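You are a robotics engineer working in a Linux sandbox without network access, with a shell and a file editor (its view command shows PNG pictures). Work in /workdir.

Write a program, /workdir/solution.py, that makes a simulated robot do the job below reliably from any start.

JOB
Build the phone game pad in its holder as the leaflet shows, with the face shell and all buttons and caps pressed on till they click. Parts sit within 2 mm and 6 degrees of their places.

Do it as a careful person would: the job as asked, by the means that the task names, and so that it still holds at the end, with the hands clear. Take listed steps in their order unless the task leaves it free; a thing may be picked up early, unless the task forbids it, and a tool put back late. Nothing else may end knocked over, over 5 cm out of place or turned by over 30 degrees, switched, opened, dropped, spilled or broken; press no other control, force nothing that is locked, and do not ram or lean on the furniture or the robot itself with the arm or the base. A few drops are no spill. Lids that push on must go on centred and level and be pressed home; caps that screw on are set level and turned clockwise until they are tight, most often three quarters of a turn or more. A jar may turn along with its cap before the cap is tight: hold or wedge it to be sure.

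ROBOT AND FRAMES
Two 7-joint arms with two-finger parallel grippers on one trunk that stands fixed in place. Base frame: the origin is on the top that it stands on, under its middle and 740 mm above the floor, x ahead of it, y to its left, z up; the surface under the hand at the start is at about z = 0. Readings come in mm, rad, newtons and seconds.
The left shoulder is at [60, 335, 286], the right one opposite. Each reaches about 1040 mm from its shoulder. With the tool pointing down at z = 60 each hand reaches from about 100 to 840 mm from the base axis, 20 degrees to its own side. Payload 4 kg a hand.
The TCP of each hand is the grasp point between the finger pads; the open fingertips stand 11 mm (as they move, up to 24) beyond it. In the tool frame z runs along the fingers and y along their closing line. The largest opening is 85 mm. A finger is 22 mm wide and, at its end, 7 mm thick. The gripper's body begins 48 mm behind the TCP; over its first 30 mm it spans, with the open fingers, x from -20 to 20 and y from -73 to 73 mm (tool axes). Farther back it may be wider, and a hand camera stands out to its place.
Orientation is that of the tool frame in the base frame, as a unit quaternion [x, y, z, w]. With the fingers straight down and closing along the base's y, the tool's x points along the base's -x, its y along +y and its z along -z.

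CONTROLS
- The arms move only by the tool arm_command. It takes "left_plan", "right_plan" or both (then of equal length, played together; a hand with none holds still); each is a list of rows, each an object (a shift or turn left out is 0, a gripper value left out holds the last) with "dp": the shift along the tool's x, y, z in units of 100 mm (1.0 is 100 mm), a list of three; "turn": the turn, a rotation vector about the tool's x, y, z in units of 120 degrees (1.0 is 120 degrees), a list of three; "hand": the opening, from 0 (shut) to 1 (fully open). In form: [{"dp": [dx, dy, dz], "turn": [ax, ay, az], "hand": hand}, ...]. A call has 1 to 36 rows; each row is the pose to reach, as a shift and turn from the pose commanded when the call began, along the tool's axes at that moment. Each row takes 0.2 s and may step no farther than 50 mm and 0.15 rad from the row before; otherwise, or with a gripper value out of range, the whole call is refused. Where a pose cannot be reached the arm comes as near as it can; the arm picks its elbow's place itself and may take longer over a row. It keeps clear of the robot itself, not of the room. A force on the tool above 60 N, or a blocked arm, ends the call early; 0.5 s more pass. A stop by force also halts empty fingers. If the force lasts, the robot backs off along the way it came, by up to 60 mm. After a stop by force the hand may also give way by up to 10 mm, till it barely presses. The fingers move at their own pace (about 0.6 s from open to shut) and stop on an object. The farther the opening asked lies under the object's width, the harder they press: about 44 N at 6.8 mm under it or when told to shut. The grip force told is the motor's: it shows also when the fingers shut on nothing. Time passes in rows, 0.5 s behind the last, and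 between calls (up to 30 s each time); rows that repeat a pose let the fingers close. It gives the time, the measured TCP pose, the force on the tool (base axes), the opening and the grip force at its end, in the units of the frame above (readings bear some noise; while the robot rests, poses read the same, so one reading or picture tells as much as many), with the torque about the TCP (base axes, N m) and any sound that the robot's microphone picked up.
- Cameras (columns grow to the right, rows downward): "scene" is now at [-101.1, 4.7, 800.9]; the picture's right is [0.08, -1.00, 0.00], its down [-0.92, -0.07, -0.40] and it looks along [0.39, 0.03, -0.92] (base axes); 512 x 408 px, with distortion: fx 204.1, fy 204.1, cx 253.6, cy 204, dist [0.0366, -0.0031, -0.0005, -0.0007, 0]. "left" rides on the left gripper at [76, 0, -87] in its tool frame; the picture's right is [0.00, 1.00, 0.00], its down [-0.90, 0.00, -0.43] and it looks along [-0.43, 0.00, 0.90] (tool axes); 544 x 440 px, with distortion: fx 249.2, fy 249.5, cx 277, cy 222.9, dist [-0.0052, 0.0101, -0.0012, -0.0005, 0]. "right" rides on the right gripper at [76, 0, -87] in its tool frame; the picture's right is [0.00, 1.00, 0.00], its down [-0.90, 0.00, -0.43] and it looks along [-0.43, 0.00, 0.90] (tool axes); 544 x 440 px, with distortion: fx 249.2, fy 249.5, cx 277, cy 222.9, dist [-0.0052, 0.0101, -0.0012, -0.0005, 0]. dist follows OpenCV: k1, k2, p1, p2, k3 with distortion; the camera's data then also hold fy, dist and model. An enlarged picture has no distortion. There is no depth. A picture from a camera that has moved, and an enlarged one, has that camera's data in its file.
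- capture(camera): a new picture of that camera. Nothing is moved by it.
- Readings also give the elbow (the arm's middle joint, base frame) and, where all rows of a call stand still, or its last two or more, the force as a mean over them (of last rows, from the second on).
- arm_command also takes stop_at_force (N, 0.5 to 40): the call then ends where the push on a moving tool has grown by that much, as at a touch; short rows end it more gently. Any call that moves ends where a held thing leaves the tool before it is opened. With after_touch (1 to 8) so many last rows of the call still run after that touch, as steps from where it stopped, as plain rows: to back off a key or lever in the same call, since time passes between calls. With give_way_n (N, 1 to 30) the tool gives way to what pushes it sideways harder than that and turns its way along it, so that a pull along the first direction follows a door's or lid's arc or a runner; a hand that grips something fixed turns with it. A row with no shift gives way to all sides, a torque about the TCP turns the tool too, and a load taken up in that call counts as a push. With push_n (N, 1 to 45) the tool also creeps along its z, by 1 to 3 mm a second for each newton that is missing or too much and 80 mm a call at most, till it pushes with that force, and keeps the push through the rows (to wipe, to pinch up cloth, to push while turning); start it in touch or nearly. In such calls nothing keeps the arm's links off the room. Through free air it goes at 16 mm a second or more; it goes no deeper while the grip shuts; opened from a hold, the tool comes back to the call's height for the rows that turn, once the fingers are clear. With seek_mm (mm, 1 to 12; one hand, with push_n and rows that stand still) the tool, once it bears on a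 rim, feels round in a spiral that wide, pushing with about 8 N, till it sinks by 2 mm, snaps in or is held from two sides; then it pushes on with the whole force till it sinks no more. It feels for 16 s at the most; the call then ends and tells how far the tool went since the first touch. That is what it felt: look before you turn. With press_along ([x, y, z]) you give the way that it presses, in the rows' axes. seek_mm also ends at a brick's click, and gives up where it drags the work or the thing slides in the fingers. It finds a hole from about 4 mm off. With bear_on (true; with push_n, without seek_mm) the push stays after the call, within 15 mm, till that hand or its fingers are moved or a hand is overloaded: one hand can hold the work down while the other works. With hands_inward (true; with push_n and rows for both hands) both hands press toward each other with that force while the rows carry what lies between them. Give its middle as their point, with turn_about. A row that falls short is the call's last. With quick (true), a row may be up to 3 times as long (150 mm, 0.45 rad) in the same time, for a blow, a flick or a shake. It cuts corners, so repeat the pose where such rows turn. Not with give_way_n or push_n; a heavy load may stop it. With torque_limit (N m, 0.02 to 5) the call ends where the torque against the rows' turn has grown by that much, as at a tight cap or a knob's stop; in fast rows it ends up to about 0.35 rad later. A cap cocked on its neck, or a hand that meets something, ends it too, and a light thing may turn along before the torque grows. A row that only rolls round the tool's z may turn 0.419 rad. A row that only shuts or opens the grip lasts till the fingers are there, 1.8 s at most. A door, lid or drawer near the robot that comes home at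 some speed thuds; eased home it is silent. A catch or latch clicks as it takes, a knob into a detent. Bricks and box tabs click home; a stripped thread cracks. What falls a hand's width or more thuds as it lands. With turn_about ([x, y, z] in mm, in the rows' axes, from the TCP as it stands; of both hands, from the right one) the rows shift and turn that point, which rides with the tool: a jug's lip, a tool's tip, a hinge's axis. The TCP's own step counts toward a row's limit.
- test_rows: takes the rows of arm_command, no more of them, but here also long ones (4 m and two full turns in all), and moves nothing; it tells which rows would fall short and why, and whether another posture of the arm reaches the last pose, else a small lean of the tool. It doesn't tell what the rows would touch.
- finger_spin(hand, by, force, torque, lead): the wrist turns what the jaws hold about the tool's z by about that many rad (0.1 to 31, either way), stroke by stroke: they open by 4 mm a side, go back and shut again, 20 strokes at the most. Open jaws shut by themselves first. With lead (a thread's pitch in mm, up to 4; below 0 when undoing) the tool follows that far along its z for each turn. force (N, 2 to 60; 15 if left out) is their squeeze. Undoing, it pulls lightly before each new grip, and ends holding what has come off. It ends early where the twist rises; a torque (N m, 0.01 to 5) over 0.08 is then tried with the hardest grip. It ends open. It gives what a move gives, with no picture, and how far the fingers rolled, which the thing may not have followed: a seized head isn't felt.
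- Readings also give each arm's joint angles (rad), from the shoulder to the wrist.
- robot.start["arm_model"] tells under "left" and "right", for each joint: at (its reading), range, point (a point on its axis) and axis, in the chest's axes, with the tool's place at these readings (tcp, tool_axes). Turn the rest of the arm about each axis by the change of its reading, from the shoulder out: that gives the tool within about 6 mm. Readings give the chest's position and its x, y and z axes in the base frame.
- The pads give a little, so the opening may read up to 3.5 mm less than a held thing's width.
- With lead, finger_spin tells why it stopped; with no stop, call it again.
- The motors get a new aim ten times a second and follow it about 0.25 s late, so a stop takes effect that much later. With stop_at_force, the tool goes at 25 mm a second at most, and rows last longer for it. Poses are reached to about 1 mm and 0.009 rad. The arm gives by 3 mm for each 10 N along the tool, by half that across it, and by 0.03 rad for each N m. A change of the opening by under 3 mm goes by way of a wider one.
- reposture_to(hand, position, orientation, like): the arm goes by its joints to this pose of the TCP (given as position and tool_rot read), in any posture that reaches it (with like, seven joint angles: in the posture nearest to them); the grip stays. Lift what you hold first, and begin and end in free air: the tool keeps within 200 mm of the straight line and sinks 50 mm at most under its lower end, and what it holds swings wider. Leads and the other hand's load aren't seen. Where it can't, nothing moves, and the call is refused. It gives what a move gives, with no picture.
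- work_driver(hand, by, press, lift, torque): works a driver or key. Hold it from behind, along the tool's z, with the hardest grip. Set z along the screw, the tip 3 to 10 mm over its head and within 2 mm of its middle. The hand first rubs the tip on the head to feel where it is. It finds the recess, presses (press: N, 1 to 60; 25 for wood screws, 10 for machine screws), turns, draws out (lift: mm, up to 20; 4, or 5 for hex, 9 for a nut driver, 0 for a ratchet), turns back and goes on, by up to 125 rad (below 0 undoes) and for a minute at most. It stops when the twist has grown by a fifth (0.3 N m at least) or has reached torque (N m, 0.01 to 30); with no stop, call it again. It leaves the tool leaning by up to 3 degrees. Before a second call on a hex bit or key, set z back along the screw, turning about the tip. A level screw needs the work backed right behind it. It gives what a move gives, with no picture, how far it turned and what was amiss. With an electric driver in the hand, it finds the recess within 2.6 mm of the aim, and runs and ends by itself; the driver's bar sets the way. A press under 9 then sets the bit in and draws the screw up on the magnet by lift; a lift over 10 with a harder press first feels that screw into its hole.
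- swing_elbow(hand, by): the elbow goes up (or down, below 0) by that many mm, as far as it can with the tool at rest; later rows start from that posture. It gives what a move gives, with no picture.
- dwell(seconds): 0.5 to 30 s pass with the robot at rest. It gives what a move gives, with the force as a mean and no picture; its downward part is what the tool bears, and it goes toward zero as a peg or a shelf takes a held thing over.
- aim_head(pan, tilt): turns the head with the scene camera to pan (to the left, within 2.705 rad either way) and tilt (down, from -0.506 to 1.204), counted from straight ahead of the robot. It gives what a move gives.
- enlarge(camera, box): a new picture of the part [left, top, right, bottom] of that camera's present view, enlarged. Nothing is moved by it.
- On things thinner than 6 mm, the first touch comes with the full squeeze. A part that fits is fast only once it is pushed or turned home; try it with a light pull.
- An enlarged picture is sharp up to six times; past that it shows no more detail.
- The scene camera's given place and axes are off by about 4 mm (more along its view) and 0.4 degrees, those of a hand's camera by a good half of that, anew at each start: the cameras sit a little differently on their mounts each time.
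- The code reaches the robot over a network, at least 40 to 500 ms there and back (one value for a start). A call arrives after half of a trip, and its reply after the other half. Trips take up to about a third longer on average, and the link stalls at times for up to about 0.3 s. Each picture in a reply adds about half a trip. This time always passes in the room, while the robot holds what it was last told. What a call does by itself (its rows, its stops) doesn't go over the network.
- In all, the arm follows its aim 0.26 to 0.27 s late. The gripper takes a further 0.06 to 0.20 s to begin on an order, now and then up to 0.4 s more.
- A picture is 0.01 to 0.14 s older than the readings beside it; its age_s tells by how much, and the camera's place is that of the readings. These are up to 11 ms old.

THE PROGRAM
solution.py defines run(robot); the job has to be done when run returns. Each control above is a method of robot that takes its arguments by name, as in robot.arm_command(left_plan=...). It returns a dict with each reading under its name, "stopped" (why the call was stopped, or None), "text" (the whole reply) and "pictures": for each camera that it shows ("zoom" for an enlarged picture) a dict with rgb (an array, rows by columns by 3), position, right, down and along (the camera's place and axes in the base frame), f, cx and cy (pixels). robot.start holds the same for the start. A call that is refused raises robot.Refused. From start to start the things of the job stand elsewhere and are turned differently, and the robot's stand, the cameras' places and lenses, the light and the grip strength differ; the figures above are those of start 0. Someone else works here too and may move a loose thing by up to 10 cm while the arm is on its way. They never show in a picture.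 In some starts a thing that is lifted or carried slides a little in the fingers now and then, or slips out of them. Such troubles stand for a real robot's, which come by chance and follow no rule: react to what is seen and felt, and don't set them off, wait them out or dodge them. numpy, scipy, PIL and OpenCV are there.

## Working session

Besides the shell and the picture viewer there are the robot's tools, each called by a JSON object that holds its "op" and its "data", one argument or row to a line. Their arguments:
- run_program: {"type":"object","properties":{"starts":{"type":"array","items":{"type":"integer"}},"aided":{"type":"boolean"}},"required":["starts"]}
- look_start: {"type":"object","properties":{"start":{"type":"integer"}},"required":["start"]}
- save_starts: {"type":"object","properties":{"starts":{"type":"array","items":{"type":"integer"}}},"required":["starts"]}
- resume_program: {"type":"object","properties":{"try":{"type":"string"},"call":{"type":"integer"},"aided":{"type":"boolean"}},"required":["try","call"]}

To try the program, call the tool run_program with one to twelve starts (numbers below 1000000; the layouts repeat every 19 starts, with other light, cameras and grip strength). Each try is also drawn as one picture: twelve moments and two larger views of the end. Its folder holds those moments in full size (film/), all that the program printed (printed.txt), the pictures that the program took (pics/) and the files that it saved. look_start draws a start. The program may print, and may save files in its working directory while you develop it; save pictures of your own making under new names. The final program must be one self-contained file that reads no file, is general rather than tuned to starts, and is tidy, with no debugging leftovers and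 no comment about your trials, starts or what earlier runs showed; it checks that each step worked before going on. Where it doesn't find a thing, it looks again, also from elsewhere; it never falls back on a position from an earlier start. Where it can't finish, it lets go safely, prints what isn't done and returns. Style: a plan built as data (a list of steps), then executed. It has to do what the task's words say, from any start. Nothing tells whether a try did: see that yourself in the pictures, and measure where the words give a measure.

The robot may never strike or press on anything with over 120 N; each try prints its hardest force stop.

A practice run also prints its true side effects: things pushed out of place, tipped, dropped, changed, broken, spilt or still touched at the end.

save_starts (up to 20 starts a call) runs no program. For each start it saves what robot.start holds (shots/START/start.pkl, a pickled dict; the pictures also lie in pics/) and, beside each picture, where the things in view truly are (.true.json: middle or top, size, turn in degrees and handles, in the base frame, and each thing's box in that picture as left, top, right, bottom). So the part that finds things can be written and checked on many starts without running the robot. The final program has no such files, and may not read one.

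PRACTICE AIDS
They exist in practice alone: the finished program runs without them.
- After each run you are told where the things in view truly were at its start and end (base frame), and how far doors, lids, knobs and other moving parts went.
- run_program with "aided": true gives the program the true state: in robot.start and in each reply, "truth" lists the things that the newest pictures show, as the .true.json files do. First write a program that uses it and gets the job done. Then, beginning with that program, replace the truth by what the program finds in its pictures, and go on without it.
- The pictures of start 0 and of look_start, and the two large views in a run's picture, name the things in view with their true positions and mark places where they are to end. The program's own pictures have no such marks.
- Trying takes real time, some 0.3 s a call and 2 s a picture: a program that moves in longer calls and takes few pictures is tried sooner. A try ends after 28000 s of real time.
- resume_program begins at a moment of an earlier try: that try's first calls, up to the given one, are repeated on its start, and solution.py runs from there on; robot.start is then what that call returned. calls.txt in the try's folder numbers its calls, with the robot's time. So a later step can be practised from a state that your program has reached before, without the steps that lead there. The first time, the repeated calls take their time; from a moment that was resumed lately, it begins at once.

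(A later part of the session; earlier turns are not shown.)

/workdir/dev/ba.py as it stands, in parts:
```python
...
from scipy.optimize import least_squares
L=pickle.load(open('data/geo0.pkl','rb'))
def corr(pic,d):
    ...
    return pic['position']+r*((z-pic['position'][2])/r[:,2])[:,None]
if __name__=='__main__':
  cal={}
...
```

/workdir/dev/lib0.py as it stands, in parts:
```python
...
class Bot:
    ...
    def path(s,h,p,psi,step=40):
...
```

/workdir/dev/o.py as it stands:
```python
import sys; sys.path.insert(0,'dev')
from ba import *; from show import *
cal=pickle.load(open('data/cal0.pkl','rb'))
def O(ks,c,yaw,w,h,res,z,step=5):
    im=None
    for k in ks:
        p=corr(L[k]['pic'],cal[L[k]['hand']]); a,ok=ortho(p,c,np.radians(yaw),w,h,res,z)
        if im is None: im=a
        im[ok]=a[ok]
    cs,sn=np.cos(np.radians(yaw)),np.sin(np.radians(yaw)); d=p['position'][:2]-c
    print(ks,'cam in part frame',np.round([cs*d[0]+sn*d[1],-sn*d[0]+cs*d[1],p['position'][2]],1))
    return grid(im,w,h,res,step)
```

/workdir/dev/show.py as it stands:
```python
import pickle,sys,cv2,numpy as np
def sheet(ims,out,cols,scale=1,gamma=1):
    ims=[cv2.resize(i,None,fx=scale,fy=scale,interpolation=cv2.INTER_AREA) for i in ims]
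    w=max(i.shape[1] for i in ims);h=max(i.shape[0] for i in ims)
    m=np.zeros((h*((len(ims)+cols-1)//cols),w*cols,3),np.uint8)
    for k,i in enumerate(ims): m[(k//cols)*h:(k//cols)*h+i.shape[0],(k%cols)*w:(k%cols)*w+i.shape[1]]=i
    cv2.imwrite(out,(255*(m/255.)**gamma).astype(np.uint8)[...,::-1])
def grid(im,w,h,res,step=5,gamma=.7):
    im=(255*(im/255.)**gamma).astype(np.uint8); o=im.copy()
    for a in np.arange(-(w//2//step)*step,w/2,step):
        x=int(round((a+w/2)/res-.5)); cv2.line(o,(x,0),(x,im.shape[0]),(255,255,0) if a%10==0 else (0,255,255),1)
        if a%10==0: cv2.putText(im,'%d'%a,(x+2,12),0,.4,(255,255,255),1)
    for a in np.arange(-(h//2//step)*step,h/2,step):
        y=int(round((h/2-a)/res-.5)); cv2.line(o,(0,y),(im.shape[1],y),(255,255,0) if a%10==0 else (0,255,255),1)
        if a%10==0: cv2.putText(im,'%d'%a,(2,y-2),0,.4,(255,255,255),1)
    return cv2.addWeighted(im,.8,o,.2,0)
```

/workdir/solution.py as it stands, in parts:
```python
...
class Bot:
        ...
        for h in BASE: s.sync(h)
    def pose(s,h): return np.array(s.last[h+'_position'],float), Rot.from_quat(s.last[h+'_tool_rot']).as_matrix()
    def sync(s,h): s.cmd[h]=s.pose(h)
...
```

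View /workdir/tmp/a.png

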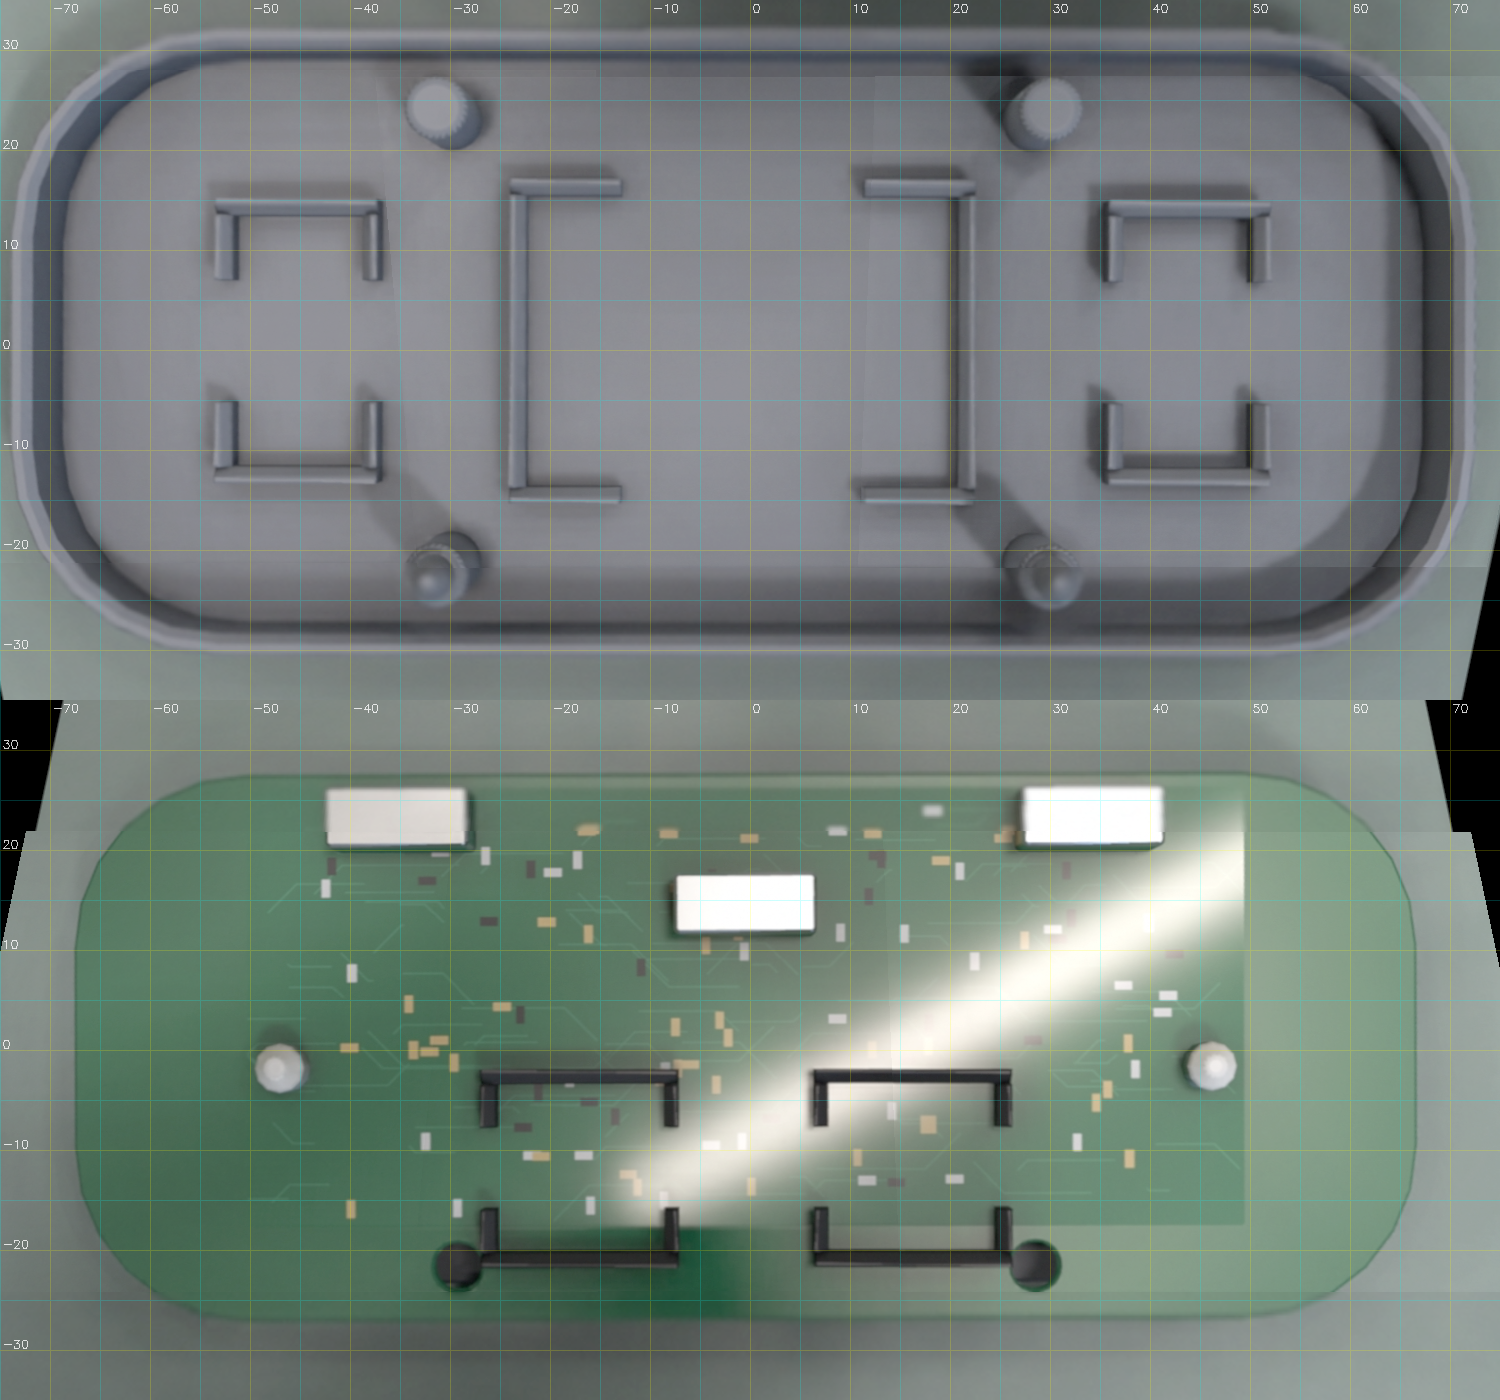

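```bash
cd /workdir; python3 - <<'EOF'
import sys; sys.path.insert(0,'dev')
from o import *
sheet([O([81,82,83,84],(265,-238),34,150,70,.1,16)[:700],O([30,31,32,33],(148,112),-144,150,70,.1,0),],'tmp/a.png',1)
sheet([O([26,27,28,29],(148,112),-144,80,80,.1,0)[:,:]  ,O([46,47,48,49],(366,258),-119,80,80,.1,13)],'tmp/b.png',2)
EOF
```

```text
[81, 82, 83, 84] cam in part frame [  2.1  -1.6 185.6]
[30, 31, 32, 33] cam in part frame [ 74.6  -0.5 186.4]
[26, 27, 28, 29] cam in part frame [  0.6  75.9 186.7]
[46, 47, 48, 49] cam in part frame [ -1.9 -73.9 186.9]
```

View /workdir/tmp/a.png

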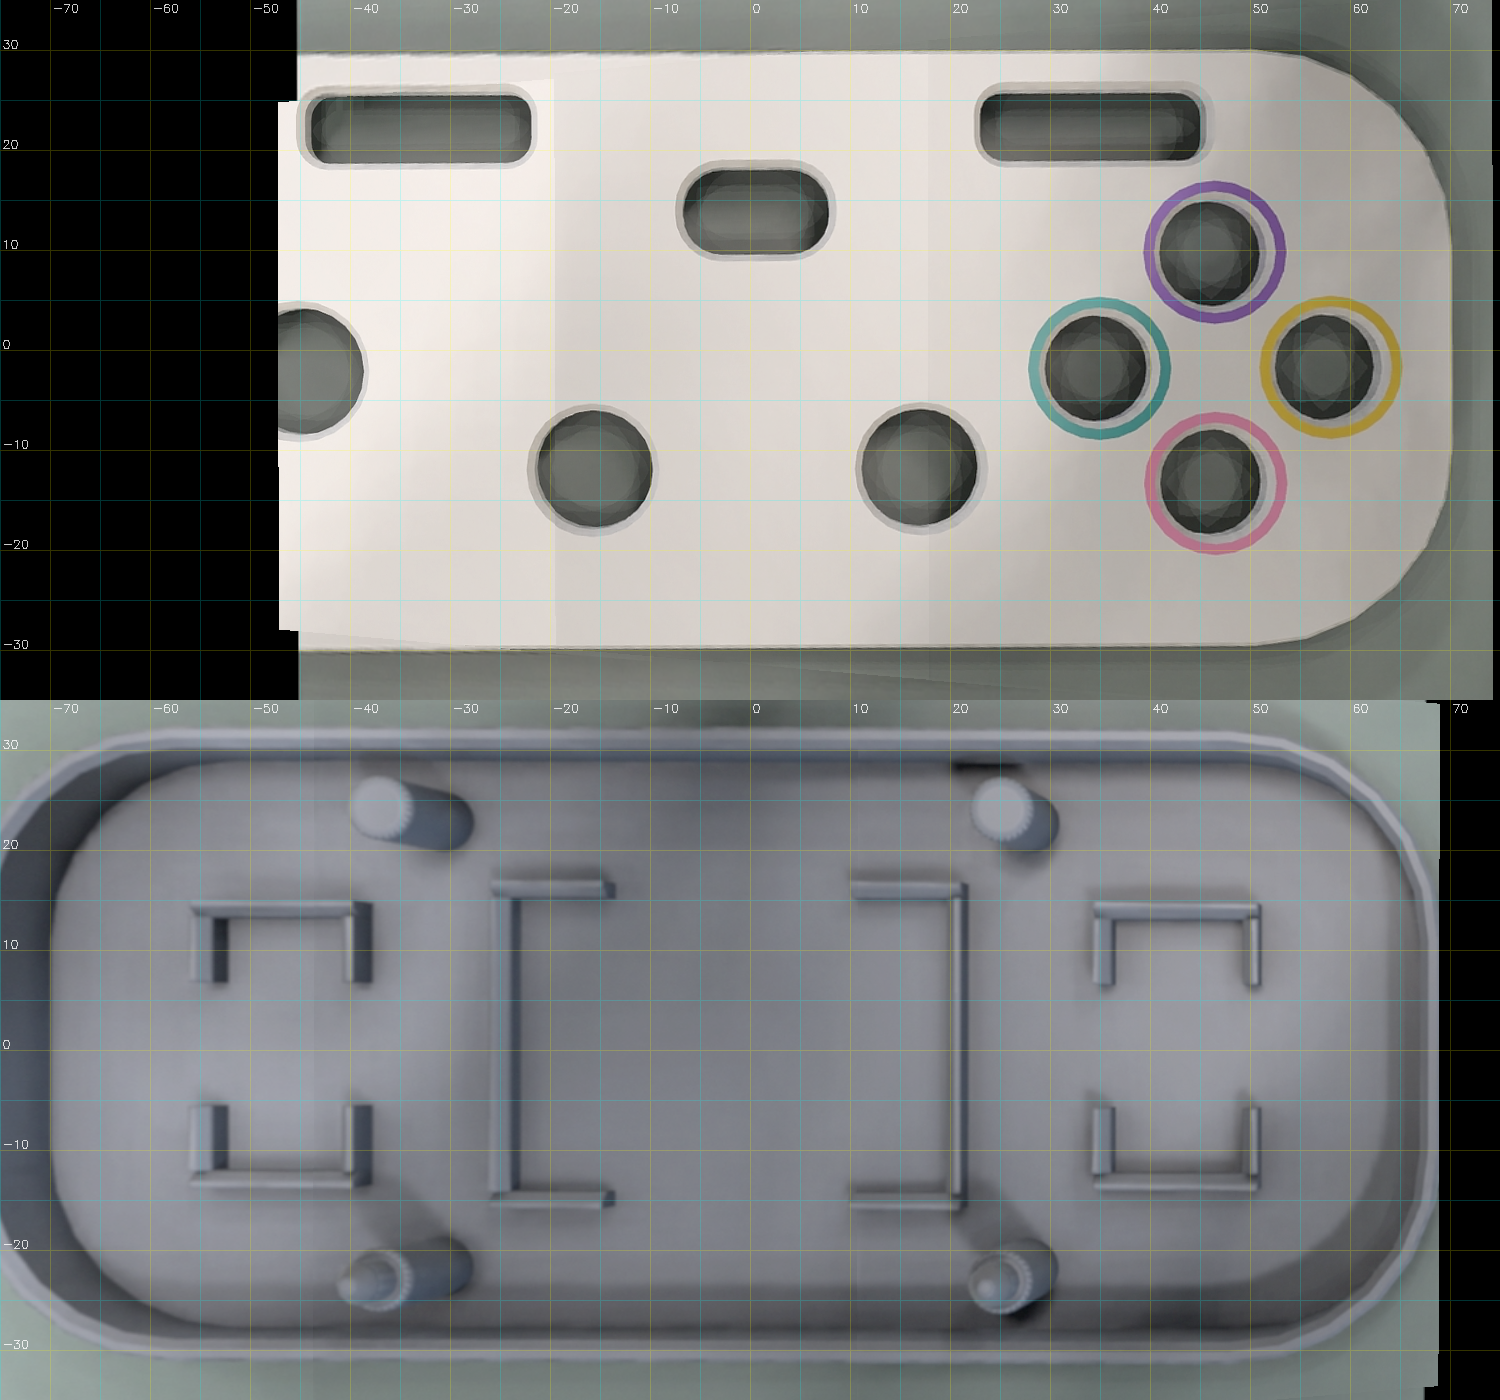

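View /workdir/tmp/b.png

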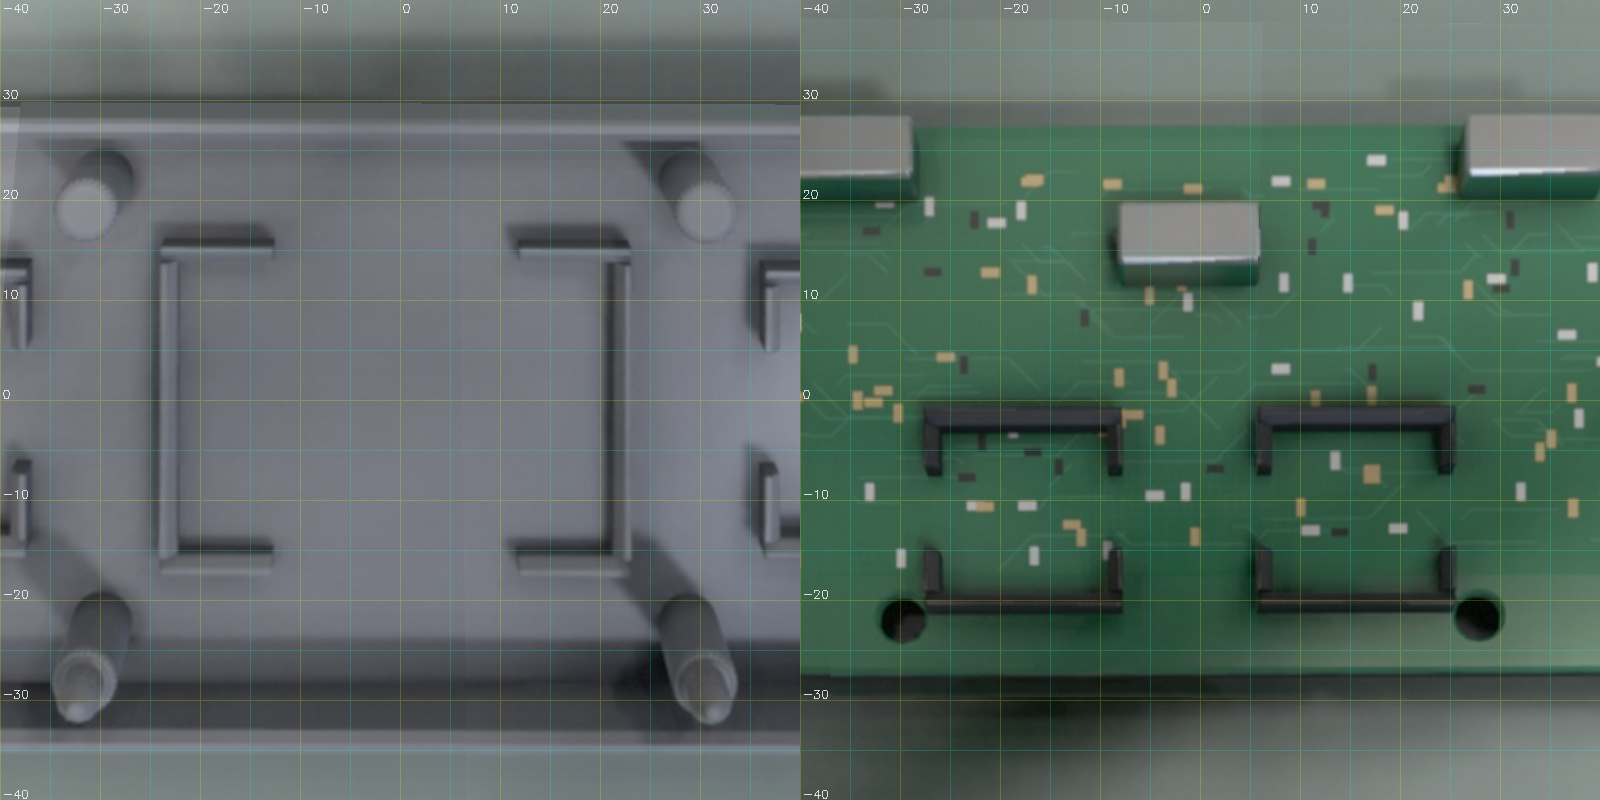

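```bash
cd /workdir
mkdir -p src; cat > src/a_head.py <<'EOF'
"""Builds the phone game pad in its holder, step by step as the leaflet shows.

Lengths are in mm and angles in rad; poses are 4 x 4 matrices in the base frame.
A part's frame has its origin in the middle of its underside. In the built pad, x runs
toward the play buttons and y away from the thumb sticks.
"""
from collections import namedtuple
from dataclasses import dataclass, field

import cv2
import numpy as np
from scipy import ndimage
from scipy.spatial.transform import Rotation

PI = np.pi


class Trouble(Exception):
    """Something did not go as it should."""


# ---------------------------------------------------------------- geometry

def pose(x=0.0, y=0.0, z=0.0, yaw=0.0):
    c, s = np.cos(yaw), np.sin(yaw)
    return np.array([[c, -s, 0, x], [s, c, 0, y], [0, 0, 1, z], [0, 0, 0, 1.0]])


def twist(v):
    """The pose made of the shift v[:3] and the rotation vector v[3:]."""
    m = np.eye(4)
    m[:3, 3] = v[:3]
    m[:3, :3] = cv2.Rodrigues(np.array(v[3:6], float))[0]
    return m


def untwist(m):
    return np.r_[m[:3, 3], Rotation.from_matrix(m[:3, :3]).as_rotvec()]


def inv(m):
    return np.linalg.inv(m)


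def carry(m, points):
    return np.asarray(points, float) @ m[:3, :3].T + m[:3, 3]


def yaw_of(m):
    return np.arctan2(m[1, 0], m[0, 0])


def wrap(angle, period=2 * PI):
    return (angle + period / 2) % period - period / 2


def norm(v):
    return np.linalg.norm(v, axis=-1)


def apart(a, b):
    """The level distance of two poses."""
    return norm(a[:2, 3] - b[:2, 3])


def rounded(length, width, radius=0.0, x=0.0, y=0.0):
    """The outline of a rectangle with round corners, anticlockwise."""
    points = []
    for k, (sx, sy) in enumerate(((1, 1), (-1, 1), (-1, -1), (1, -1))):
        for a in np.linspace(0, PI / 2, 7 if radius > 1.5 else 2) + k * PI / 2:
            points.append((x + sx * (length / 2 - radius) + radius * np.cos(a),
                           y + sy * (width / 2 - radius) + radius * np.sin(a)))
    points = np.array(points)
    return points[norm(points - np.roll(points, 1, 0)) > 1e-6]


def circle(radius, x=0.0, y=0.0):
    return rounded(2 * radius, 2 * radius, radius, x, y) if radius > 1.5 else \
        np.array([(x + radius * np.cos(a), y + radius * np.sin(a)) for a in np.arange(8) * PI / 4])


class Prism:
    """An upright solid over a convex outline."""

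    def __init__(self, outline, low, high):
        self.outline, self.low, self.high = outline, low, high
        side = np.roll(outline, -1, 0) - outline
        out = np.c_[side[:, 1], -side[:, 0], np.zeros(len(side))] / norm(side)[:, None]
        self.normals = np.r_[out, [[0, 0, 1], [0, 0, -1]]]
        self.offsets = np.r_[(out[:, :2] * outline).sum(1), high, -low]

    def corners(self):
        return np.array([(*p, z) for z in (self.low, self.high) for p in self.outline])

    def distance(self, points):
        """About how far the points lie outside."""
        d = points @ self.normals.T - self.offsets
        side, end = d[..., :-2].max(-1), d[..., -2:].max(-1)
        return np.where((side > 0) & (end > 0), np.hypot(side, end), np.maximum(side, end))

    def hides(self, points, eye, margin=-0.15):
        """Whether the solid, grown by the margin, stands between the points and the eye."""
        depth = self.offsets + margin - points @ self.normals.T
        rate = (eye - points) @ self.normals.T
        t = depth / np.where(np.abs(rate) < 1e-9, 1e-9, rate)
        enter = np.where(rate < -1e-9, t, 0).max(1)
        leave = np.where(rate >= -1e-9, t, 1).min(1)
        return enter < leave


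def rim(outline, z, facing=0, closed=True, gap=1.5):
    """Sample points along an edge, as rows of place (3), direction (3) and facing (1).

    Facing 1 marks an edge that is seen only from outside the outline, -1 only from inside.
    """
    ends = np.r_[outline, outline[:1]] if closed else np.asarray(outline, float)
    way = np.r_[0, np.cumsum(norm(np.diff(ends, axis=0)))]
    count = max(int(way[-1] / gap), 2)
    s = (np.arange(count) + 0.5) * way[-1] / count
    k = np.searchsorted(way, s) - 1
    along = (ends[k + 1] - ends[k]) / (way[k + 1] - way[k])[:, None]
    place = ends[k] + along * (s - way[k])[:, None]
    return np.c_[place, np.full(count, z), along, np.zeros(count), np.full(count, facing)]


def line(x0, y0, x1, y1, z, facing=0, gap=1.5):
    return rim([(x0, y0), (x1, y1)], z, facing, False, gap)


def mirrored(edge):
    """The edge with its three mirror images about the x and y axes."""
    return np.vstack([edge * [sx, sy, 1, sy, sx, 1, 1] for sx in (1, -1) for sy in (1, -1)])
EOF
cat > src/c_vision.py <<'EOF'


# ---------------------------------------------------------------- seeing

class View:
    """An undistorted picture with its camera's pose."""

    def __init__(self, picture, correction=np.eye(4)):
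        self.rgb = picture['rgb']
        self.told = np.eye(4)
        self.told[:3] = np.array([picture[k] for k in ('right', 'down', 'along', 'position')]).T
        self.camera = self.told @ correction
        self.f, self.centre = picture['f'], np.array([picture['cx'], picture['cy']])
        self.size = np.array(self.rgb.shape[1::-1])
        self.blockers = []

    @property
    def eye(self):
        return self.camera[:3, 3]

    def project(self, points):
        v = (points - self.eye) @ self.camera[:3, :3]
        return self.f * v[..., :2] / np.maximum(v[..., 2:], 1.0) + self.centre

    def shows(self, points, border=3):
        uv = self.project(points)
        seen = ((uv > border) & (uv < self.size - 1 - border)).all(-1)
        for place, solid in self.blockers:
            back = inv(place)
            seen &= ~solid.hides(carry(back, points), carry(back, self.eye), 1.0)
        return seen

    def sample(self, uv, image=None):
        uv = uv.astype(np.float32)
        return cv2.remap(self.rgb if image is None else image, uv[..., 0], uv[..., 1],
                         cv2.INTER_LINEAR, borderMode=cv2.BORDER_REPLICATE)

    def smoothed(self, sigma):
        return cv2.GaussianBlur(self.rgb.astype(np.float32), (0, 0), sigma)

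    def scale(self, point):
        """Pixels for each mm at this point."""
        return self.f / ((point - self.eye) @ self.camera[:3, 2])


def visible_edges(view, shape, place):
    """The points and directions, in the shape's frame, of those edges that the view shows."""
    edges = shape.edges
    eye = carry(inv(place), view.eye)
    ray = eye - edges[:, :3]
    outward = (ray[:, 0] * edges[:, 4] - ray[:, 1] * edges[:, 3]) / norm(ray)
    edges = edges[(edges[:, 6] == 0) | (edges[:, 6] * outward > 0.06)]
    for solid in shape.opaque:
        edges = edges[~solid.hides(edges[:, :3], eye)]
    edges = edges[view.shows(carry(place, edges[:, :3]))]
    return edges[:, :3], edges[:, 3:6]


def search(view, shape, guess, reach, yaws):
    """The upright pose within reach of the guess at which the shape's edges match best."""
    grain = max(shape.radius / 110, 0.3, 0.8 / view.scale(guess[:3, 3]))
    steps = int(reach / grain)
    half = int((shape.radius + 0.7 * shape.height) / grain) + steps + 4
    level = guess[2, 3] + shape.height
    axis = np.arange(-half, half + 1) * grain
    xs, ys = np.meshgrid(guess[0, 3] + axis, guess[1, 3] + axis, indexing='ij')
    image = view.smoothed(max(0.6, 0.6 * grain * view.scale(guess[:3, 3])))
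    flat = np.log(view.sample(view.project(np.dstack([xs, ys, np.full_like(xs, level)])), image) + 15)
    gx, gy = np.gradient(flat, axis=(0, 1))
    slopes = np.array([norm(gx * np.cos(a) + gy * np.sin(a)) for a in np.arange(16) * PI / 16])
    slopes = np.maximum(slopes - np.roll(slopes, 8, 0), 0)
    maps = [cv2.GaussianBlur((s / (s + 0.03)).astype(np.float32), (0, 0), 0.9) for s in slopes]
    best = (-1.0, guess)
    for yaw in yaws:
        place = pose(*guess[:3, 3], yaw)
        points, along = visible_edges(view, shape, place)
        if len(points) < 12:
            continue
        points, along = carry(place, points), along @ place[:3, :3].T
        ray = points - view.eye
        flat = view.eye + ray * (level - view.eye[2]) / ray[:, 2:]
        cells = np.round((flat[:, :2] - guess[:2, 3]) / grain).astype(int) + half - steps
        cells = np.clip(cells, 0, 2 * (half - steps))
        bins = np.round((np.arctan2(along[:, 1], along[:, 0]) + PI / 2) * 16 / PI).astype(int) % 16
        total = sum(maps[b][i:i + 2 * steps + 1, j:j + 2 * steps + 1] for b, (i, j) in zip(bins, cells))
        i, j = np.unravel_index(total.argmax(), total.shape)
        if total[i, j] / len(points) > best[0]:
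            best = (total[i, j] / len(points), pose((i - steps) * grain, (j - steps) * grain) @ place)
    return best[1], best[0]


def edge_offsets(view, shape, place, reach):
    """Looks for the shape's edges in the picture, up to reach to either side of each.

    Gives the edges' points, their normals in the picture, the pixels found and a weight for each.
    """
    points, along = visible_edges(view, shape, place)
    if len(points) < 8:
        raise Trouble('the %s is out of view' % shape.name)
    uv = view.project(carry(place, points))
    tangent = view.project(carry(place, points + 0.3 * along)) - uv
    normal = tangent[:, ::-1] * [1, -1] / norm(tangent)[:, None]
    span = max(reach * view.scale(place[:3, 3]), 1.5)
    s = np.arange(-np.ceil(span) - 2, np.ceil(span) + 2.1, 0.5)
    image = view.smoothed(max(0.8, span / 7))
    across = uv[:, None] + s[:, None] * normal[:, None]
    profile = np.mean([view.sample(across + k * tangent[:, None], image) for k in (-1, 0, 1)], 0)
    slope = norm(profile[:, 2:] - profile[:, :-2])
    slope /= norm(profile.mean(1))[:, None] + 20
    s = s[1:-1]
    peak = (slope[:, 1:-1] >= slope[:, :-2]) & (slope[:, 1:-1] > slope[:, 2:])
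    k = (peak * slope[:, 1:-1] * np.exp(-(s[1:-1] / span) ** 2)).argmax(1) + 1
    before, top, after = (slope[np.arange(len(k)), k + d] for d in (-1, 0, 1))
    offset = s[k] + np.clip(0.25 * (before - after) / (before - 2 * top + after - 1e-9), -0.5, 0.5)
    weight = top ** 2 / (top ** 2 + 0.012 ** 2) * peak.any(1)
    return points, normal, uv + offset[:, None] * normal, weight


def solve(misfit, weight, spread, tolerance):
    """Robust least squares for small changes; spread is how large each change may be expected."""
    x = np.zeros(len(spread))
    now = misfit(x)
    slope = np.array([(misfit(d * 1e-3) - now) * 1e3 for d in np.diag(spread)]).T
    for _ in range(6):
        w = weight / (1 + ((now + slope @ x) / tolerance) ** 2) / tolerance ** 2
        x = -np.linalg.solve(slope.T @ (slope * w[:, None]) + np.eye(len(x)), slope.T @ (w * now))
    return x * spread


UPRIGHT = np.array([3, 3, 1e-4, 1e-6, 1e-6, 0.1])
FREE = np.array([3, 3, 3, 0.1, 0.1, 0.1])


def fit(view, shape, place, spread=UPRIGHT, reaches=(1.2, 0.8, 0.5, 0.4)):
    """Fits the shape's pose to the picture; also gives the share of its edges that were found."""
    spread = np.array(spread, float)
    if shape.round:
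        spread[5] = 1e-6
    scale = view.scale(place[:3, 3])
    for reach in reaches:
        points, normal, found, weight = edge_offsets(view, shape, place, reach)

        def misfit(x):
            return ((view.project(carry(place @ twist(x), points)) - found) * normal).sum(1) / scale

        change = solve(misfit, weight, spread, reach / 2)
        share = np.mean(weight * (np.abs(misfit(change)) < max(0.35, 1.0 / scale)))
        place = place @ twist(change)
    return place, share


def calibrate(views, shape, place):
    """The correction of a hand camera's mount and the shape's pose, from views of a fixed thing."""
    correction = np.eye(4)
    spread = np.r_[3, 3, 3, 0.01, 0.01, 0.01, UPRIGHT]
    for view in views:
        start, _ = search(view, shape, place, 14, yaw_of(place) + np.radians(np.arange(-3, 3.1, 0.75)))
        own, share = fit(view, shape, start, FREE, (3, 2, 1.2, 0.8, 0.5))
        if share < 0.4:
            raise Trouble('the %s is not seen well' % shape.name)
        view.edges = edge_offsets(view, shape, own, 0.5)
    for tolerance in (5, 1, 0.3, 0.2):
        def misfit(x):
            rows = []
            for view in views:
                points, normal, found, _ = view.edges
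                view.camera = view.told @ correction @ twist(x[:6])
                seen = view.project(carry(place @ twist(x[6:]), points))
                rows.append(((seen - found) * normal).sum(1) / view.scale(place[:3, 3]))
            return np.concatenate(rows)

        change = solve(misfit, np.concatenate([v.edges[3] for v in views]), spread, tolerance)
        rest = np.median(np.abs(misfit(change)))
        correction, place = correction @ twist(change[:6]), place @ twist(change[6:])
    return correction, place, rest
EOF
cat > src/b_parts.py <<'EOF'


# ---------------------------------------------------------------- the parts

class Shape:
    """What a kind of thing looks like: its solids, its edges and the turn that maps it on itself."""

    def __init__(self, name, solids, edges, period, opaque=None, rest=0.0):
        self.name, self.solids, self.period, self.rest = name, solids, period, rest
        self.groups = edges
        self.edges = np.vstack(edges)
        self.opaque = solids if opaque is None else opaque
        self.round = period == 0
        self.height = max(s.high for s in solids)
        self.radius = max(norm(s.outline).max() for s in solids)


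def block(name, outline, height, period, marks=(), gap=0.7):
    edges = [rim(outline, height - 0.3, 0, gap=gap), rim(outline, 0.3, 1, gap=gap), *marks]
    return Shape(name, [Prism(outline, 0, height)], edges, period)


def holder_shape():
    plate = rounded(200, 110, 7)
    walls = [Prism(rounded(44.5, 4, 0, x, y), 12, 19) for x in (-52.25, 52.25) for y in (-32.5, 32.5)]
    walls += [Prism(rounded(4, 61, 0, x, 0), 12, 19) for x in (-72.5, 72.5)]
    edges = [rim(plate, 12, -1, gap=4), mirrored(line(74.5, 34.5, 30, 34.5, 19, -1)),
             mirrored(line(74.5, 0, 74.5, 34.5, 19, -1)), mirrored(line(30, 30.5, 69, 30.5, 12, 1)),
             mirrored(line(70.5, 29, 70.5, 0, 12, 1)), mirrored(line(74.5, 34.5, 30, 34.5, 12, 1)),
             mirrored(line(74.5, 0, 74.5, 34.5, 12, 1))]
    return Shape('holder', [Prism(plate, 0, 12), *walls], edges, PI, walls)


def lower_shape():
    posts = [Prism(circle(3, x, y), 2, 12) for x in (-29, 29) for y in (-22, 22)]
    edges = [rim(rounded(140, 60, 20), 10, -1, gap=2.5), rim(rounded(140, 60, 20), 0, 1, gap=2.5),
             rim(rounded(136, 56, 18), 2, -1, gap=2.5),
             mirrored(line(21.4, 0, 21.4, 14, 2, -1)), mirrored(line(22.9, 0, 22.9, 15, 5, -1)),
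             mirrored(line(21, 14.4, 12, 14.4, 2, -1)), mirrored(line(22, 15.9, 12, 15.9, 5, -1)),
             mirrored(line(50, 12.4, 39, 12.4, 2, -1)), mirrored(line(52, 13.9, 37, 13.9, 5, -1)),
             np.vstack([rim(p.outline, 12, 0, gap=1) for p in posts])]
    return Shape('lower shell', [Prism(rounded(140, 60, 20), 0, 12)], edges, 2 * PI, posts)


def board_shape():
    outline = rounded(135, 55, 18)
    switches = [Prism(rounded(13.5, 5.5, 0, x, y), 2, 7) for x, y in ((-33.7, 22.5), (0, 13.7), (33.7, 22.5))]
    edges = [rim(outline, 2, -1, gap=2.5), rim(outline, 0, 1, gap=2.5),
             *[rim(s.outline, 7, 0, gap=1) for s in switches],
             *[rim(circle(2.6, x, -22), 2, 0, gap=1) for x in (-29, 29)],
             *[rim(circle(2.4, x, -2), 5, 0, gap=1) for x in (-46, 46)],
             *[line(x - 9, y, x + 9, y, 3) for x in (-16.3, 16.3) for y in (-2.4, -21.6)]]
    return Shape('circuit board', [Prism(outline, 0, 2), *switches], edges, 2 * PI, switches, rest=11)


def face_shape():
    holes = [rounded(22.6, 6.6, 2.3, -33.5, 22), rounded(22.6, 6.6, 2.3, 33.5, 22), rounded(14.6, 8.6, 4.2, 0, 13.7),
             circle(6, -16.3, -12), circle(6, 16.3, -12), circle(6.4, -46, -2)]
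    buttons = [(34.4, -2), (46, 9.6), (57.6, -2), (46, -13.6)]
    outline = rounded(140, 60, 20)
    edges = [rim(outline, 16, 0, gap=2.5), *[rim(h, 15.3, 1) for h in holes], *[rim(h, 14, -1) for h in holes],
             *[rim(circle(7.1, *b), 16) for b in buttons]]
    return Shape('face shell', [Prism(outline, 0, 16)], edges, 2 * PI, [])


def motor_shape():
    base, clamp = Prism(rounded(12, 24, 0.8), 0, 2.5), Prism(rounded(12, 8, 0.8, 0, -4), 0, 10)
    body = Prism(rounded(8, 22.5, 0), 2.5, 9)
    edges = [rim(base.outline, 0.3, 1, gap=0.7), rim(base.outline, 2.2, -1, gap=0.7), rim(clamp.outline, 9.7, 0, gap=0.7)]
    return Shape('rumble motor', [base, clamp, body], edges, 2 * PI)


def stick_shape():
    body = Prism(rounded(16, 16, 0.6), 0, 8)
    edges = [rim(body.outline, 7.8, 0, gap=0.7), rim(body.outline, 0.3, 1, gap=0.7), rim(circle(5.5), 8, 0, gap=0.7)]
    return Shape('stick module', [body, Prism(circle(2), 8, 16)], edges, PI / 2)


def rubber_shape():
    edges = [rim(circle(16.5), 5, 0, gap=1), rim(circle(16.5), 0, 1, gap=1), rim(circle(2.7), 5, 0, gap=0.7)]
    return Shape('contact rubber', [Prism(circle(16.5), 0, 5)], edges, 0, rest=11)


def cap_shape():
    edges = [rim(circle(9), 14.5, -1, gap=0.7), rim(circle(9), 7, 1, gap=0.7)]
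    return Shape('thumb cap', [Prism(circle(9), 7, 15), Prism(circle(4.5), 0, 7)], edges, 0)


def cross_shape():
    arms = [Prism(rounded(25, 8, 1), 9, 15), Prism(rounded(8, 25, 1), 9, 15)]
    edges = []
    for z, facing in ((14.7, -1), (9.3, 1)):
        both = np.vstack([rim(arm.outline, z, facing, gap=0.7) for arm in arms])
        edges.append(both[np.abs(both[:, :2]).max(1) > 4.5])
    return Shape('direction cross', [*arms, Prism(circle(6), 0, 9)], edges, PI / 2)


HOLDER, LOWER, BOARD, FACE = holder_shape(), lower_shape(), board_shape(), face_shape()
MOTOR, STICK, RUBBER, CAP, CROSS = motor_shape(), stick_shape(), rubber_shape(), cap_shape(), cross_shape()
BATTERY = block('battery', rounded(42, 28, 2), 8.5, PI, gap=1)
BAR = block('shoulder bar', rounded(22, 6, 2), 12, PI)
HOME = block('home button', rounded(14, 8, 3.9), 11, PI)
TEAL, PURPLE, YELLOW, PINK = (block(colour + ' button', circle(5), 12, 0, gap=0.5)
                              for colour in ('teal', 'purple', 'yellow', 'pink'))
EOF
cat > build.sh <<'EOF'
#!/bin/bash
cd /workdir; cat src/[a-y]_*.py > dev/core.py
EOF
chmod +x build.sh; ./build.sh; cat > dev/dims.py <<'EOF'
import sys,pickle; sys.path.insert(0,'dev')
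from core import *
from show import sheet
import copy
np.set_printoptions(suppress=True,precision=2,linewidth=160)
L=pickle.load(open('data/geo0.pkl','rb'))
def draw(view,shape,place,scale=1):
    im=(255*(view.rgb/255.)**.7).astype(np.uint8)
    im=cv2.resize(im,None,fx=scale,fy=scale,interpolation=cv2.INTER_CUBIC)
    p,_=visible_edges(view,shape,place)
    for u in (view.project(carry(place,p))+.5)*scale-.5: cv2.circle(im,tuple(int(round(a*16)) for a in u),12,(255,0,0),-1,cv2.LINE_AA,4)
    return im
def groups(views,shape,place,reach=.7):
    for gi,g in enumerate(shape.groups):
        s=copy.copy(shape); s.edges=g; A=[];B=[];W=[]
        for v in views:
            try: p,n,f,w=edge_offsets(v,s,place,reach)
            except Trouble: continue
            p,t=visible_edges(v,s,place); sc=v.scale(place[:3,3])
            r=lambda q:((v.project(carry(place,q))-f)*n).sum(1)/sc
            out=np.c_[t[:,1],-t[:,0],0*t[:,0]]
            A.append(np.array([r(p+d*.01)-r(p) for d in (np.array([1,0,0]),np.array([0,1,0]),np.array([0,0,1]),out)]).T*100);B.append(r(p));W.append(w)
        if not A: continue
        A=np.vstack(A);B=np.concatenate(B);W=np.concatenate(W)
        x=solve(lambda x:B+A@x,W,np.array([.3,.3,.5,.5]),.15)
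        print('  ',gi,'z',g[0,2],'f',g[0,6],'n',len(B),'w %.2f'%W.mean(),'dx dy dz grow',x,'mad %.2f -> %.2f'%(np.median(abs(B)),np.median(abs(B+A@x))))
if __name__=='__main__':
    cal={}
    for h in ('left','right'):
        V=[View(l['pic']) for l in L if l['hand']==h and l['tag']=='holder']
        c,H,rest=calibrate(V,HOLDER,pose(296,40,0,-PI/2)); print(h,untwist(c)*[1,1,1,1e3,1e3,1e3],H[:3,3],np.degrees(yaw_of(H)),rest); cal[h]=c
        V=[View(l['pic'],c) for l in L if l['hand']==h and l['tag'].startswith('holder')]
        groups(V,HOLDER,H,1.)
    sheet([draw(v,HOLDER,H,1.5) for v in (V[1],V[4])],'tmp/a.png',2)
    pickle.dump(cal,open('data/cal1.pkl','wb'))
EOF
python3 dev/dims.py
```

```text
left [  2.63   0.21   1.43  -1.04 -15.92  25.77] [302.75  38.44  -0.  ] -91.57356025303474 0.25940843309120726
   0 z 12.0 f -1.0 n 1247 w 0.94 dx dy dz grow [ 0.04  0.   -0.59  0.07] mad 0.18 -> 0.12
   1 z 19.0 f -1.0 n 919 w 1.00 dx dy dz grow [ 0.    0.01 -1.47  0.81] mad 0.51 -> 0.08
   2 z 19.0 f -1.0 n 1046 w 0.99 dx dy dz grow [ 0.02  0.   -0.84  0.32] mad 0.15 -> 0.10
   3 z 12.0 f 1.0 n 832 w 0.99 dx dy dz grow [-0.    0.02 -1.38 -0.59] mad 0.38 -> 0.12
   4 z 12.0 f 1.0 n 873 w 0.99 dx dy dz grow [-0.01 -0.   -0.03 -0.03] mad 0.19 -> 0.20
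   5 z 12.0 f 1.0 n 84 w 1.00 dx dy dz grow [ 0.   -0.09 -0.02  0.26] mad 0.44 -> 0.06
right [-1.4   0.44  1.42 -0.52 -2.82  6.94] [301.84  39.11  -0.  ] -90.25170820241094 0.20470586443874672
   0 z 12.0 f -1.0 n 1251 w 0.97 dx dy dz grow [-0.04  0.12 -0.06 -0.09] mad 0.17 -> 0.13
   1 z 19.0 f -1.0 n 918 w 1.00 dx dy dz grow [ 0.    0.14 -1.3   0.76] mad 0.35 -> 0.06
   2 z 19.0 f -1.0 n 1045 w 1.00 dx dy dz grow [ 0.05 -0.   -1.22  0.46] mad 0.15 -> 0.10
   3 z 12.0 f 1.0 n 832 w 1.00 dx dy dz grow [-0.    0.15 -0.66 -0.45] mad 0.24 -> 0.12
   4 z 12.0 f 1.0 n 873 w 1.00 dx dy dz grow [-0.07 -0.   -0.05 -0.14] mad 0.14 -> 0.14
   5 z 12.0 f 1.0 n 116 w 1.00 dx dy dz grow [-0.   -0.09 -0.02  0.26] mad 0.44 -> 0.05
```

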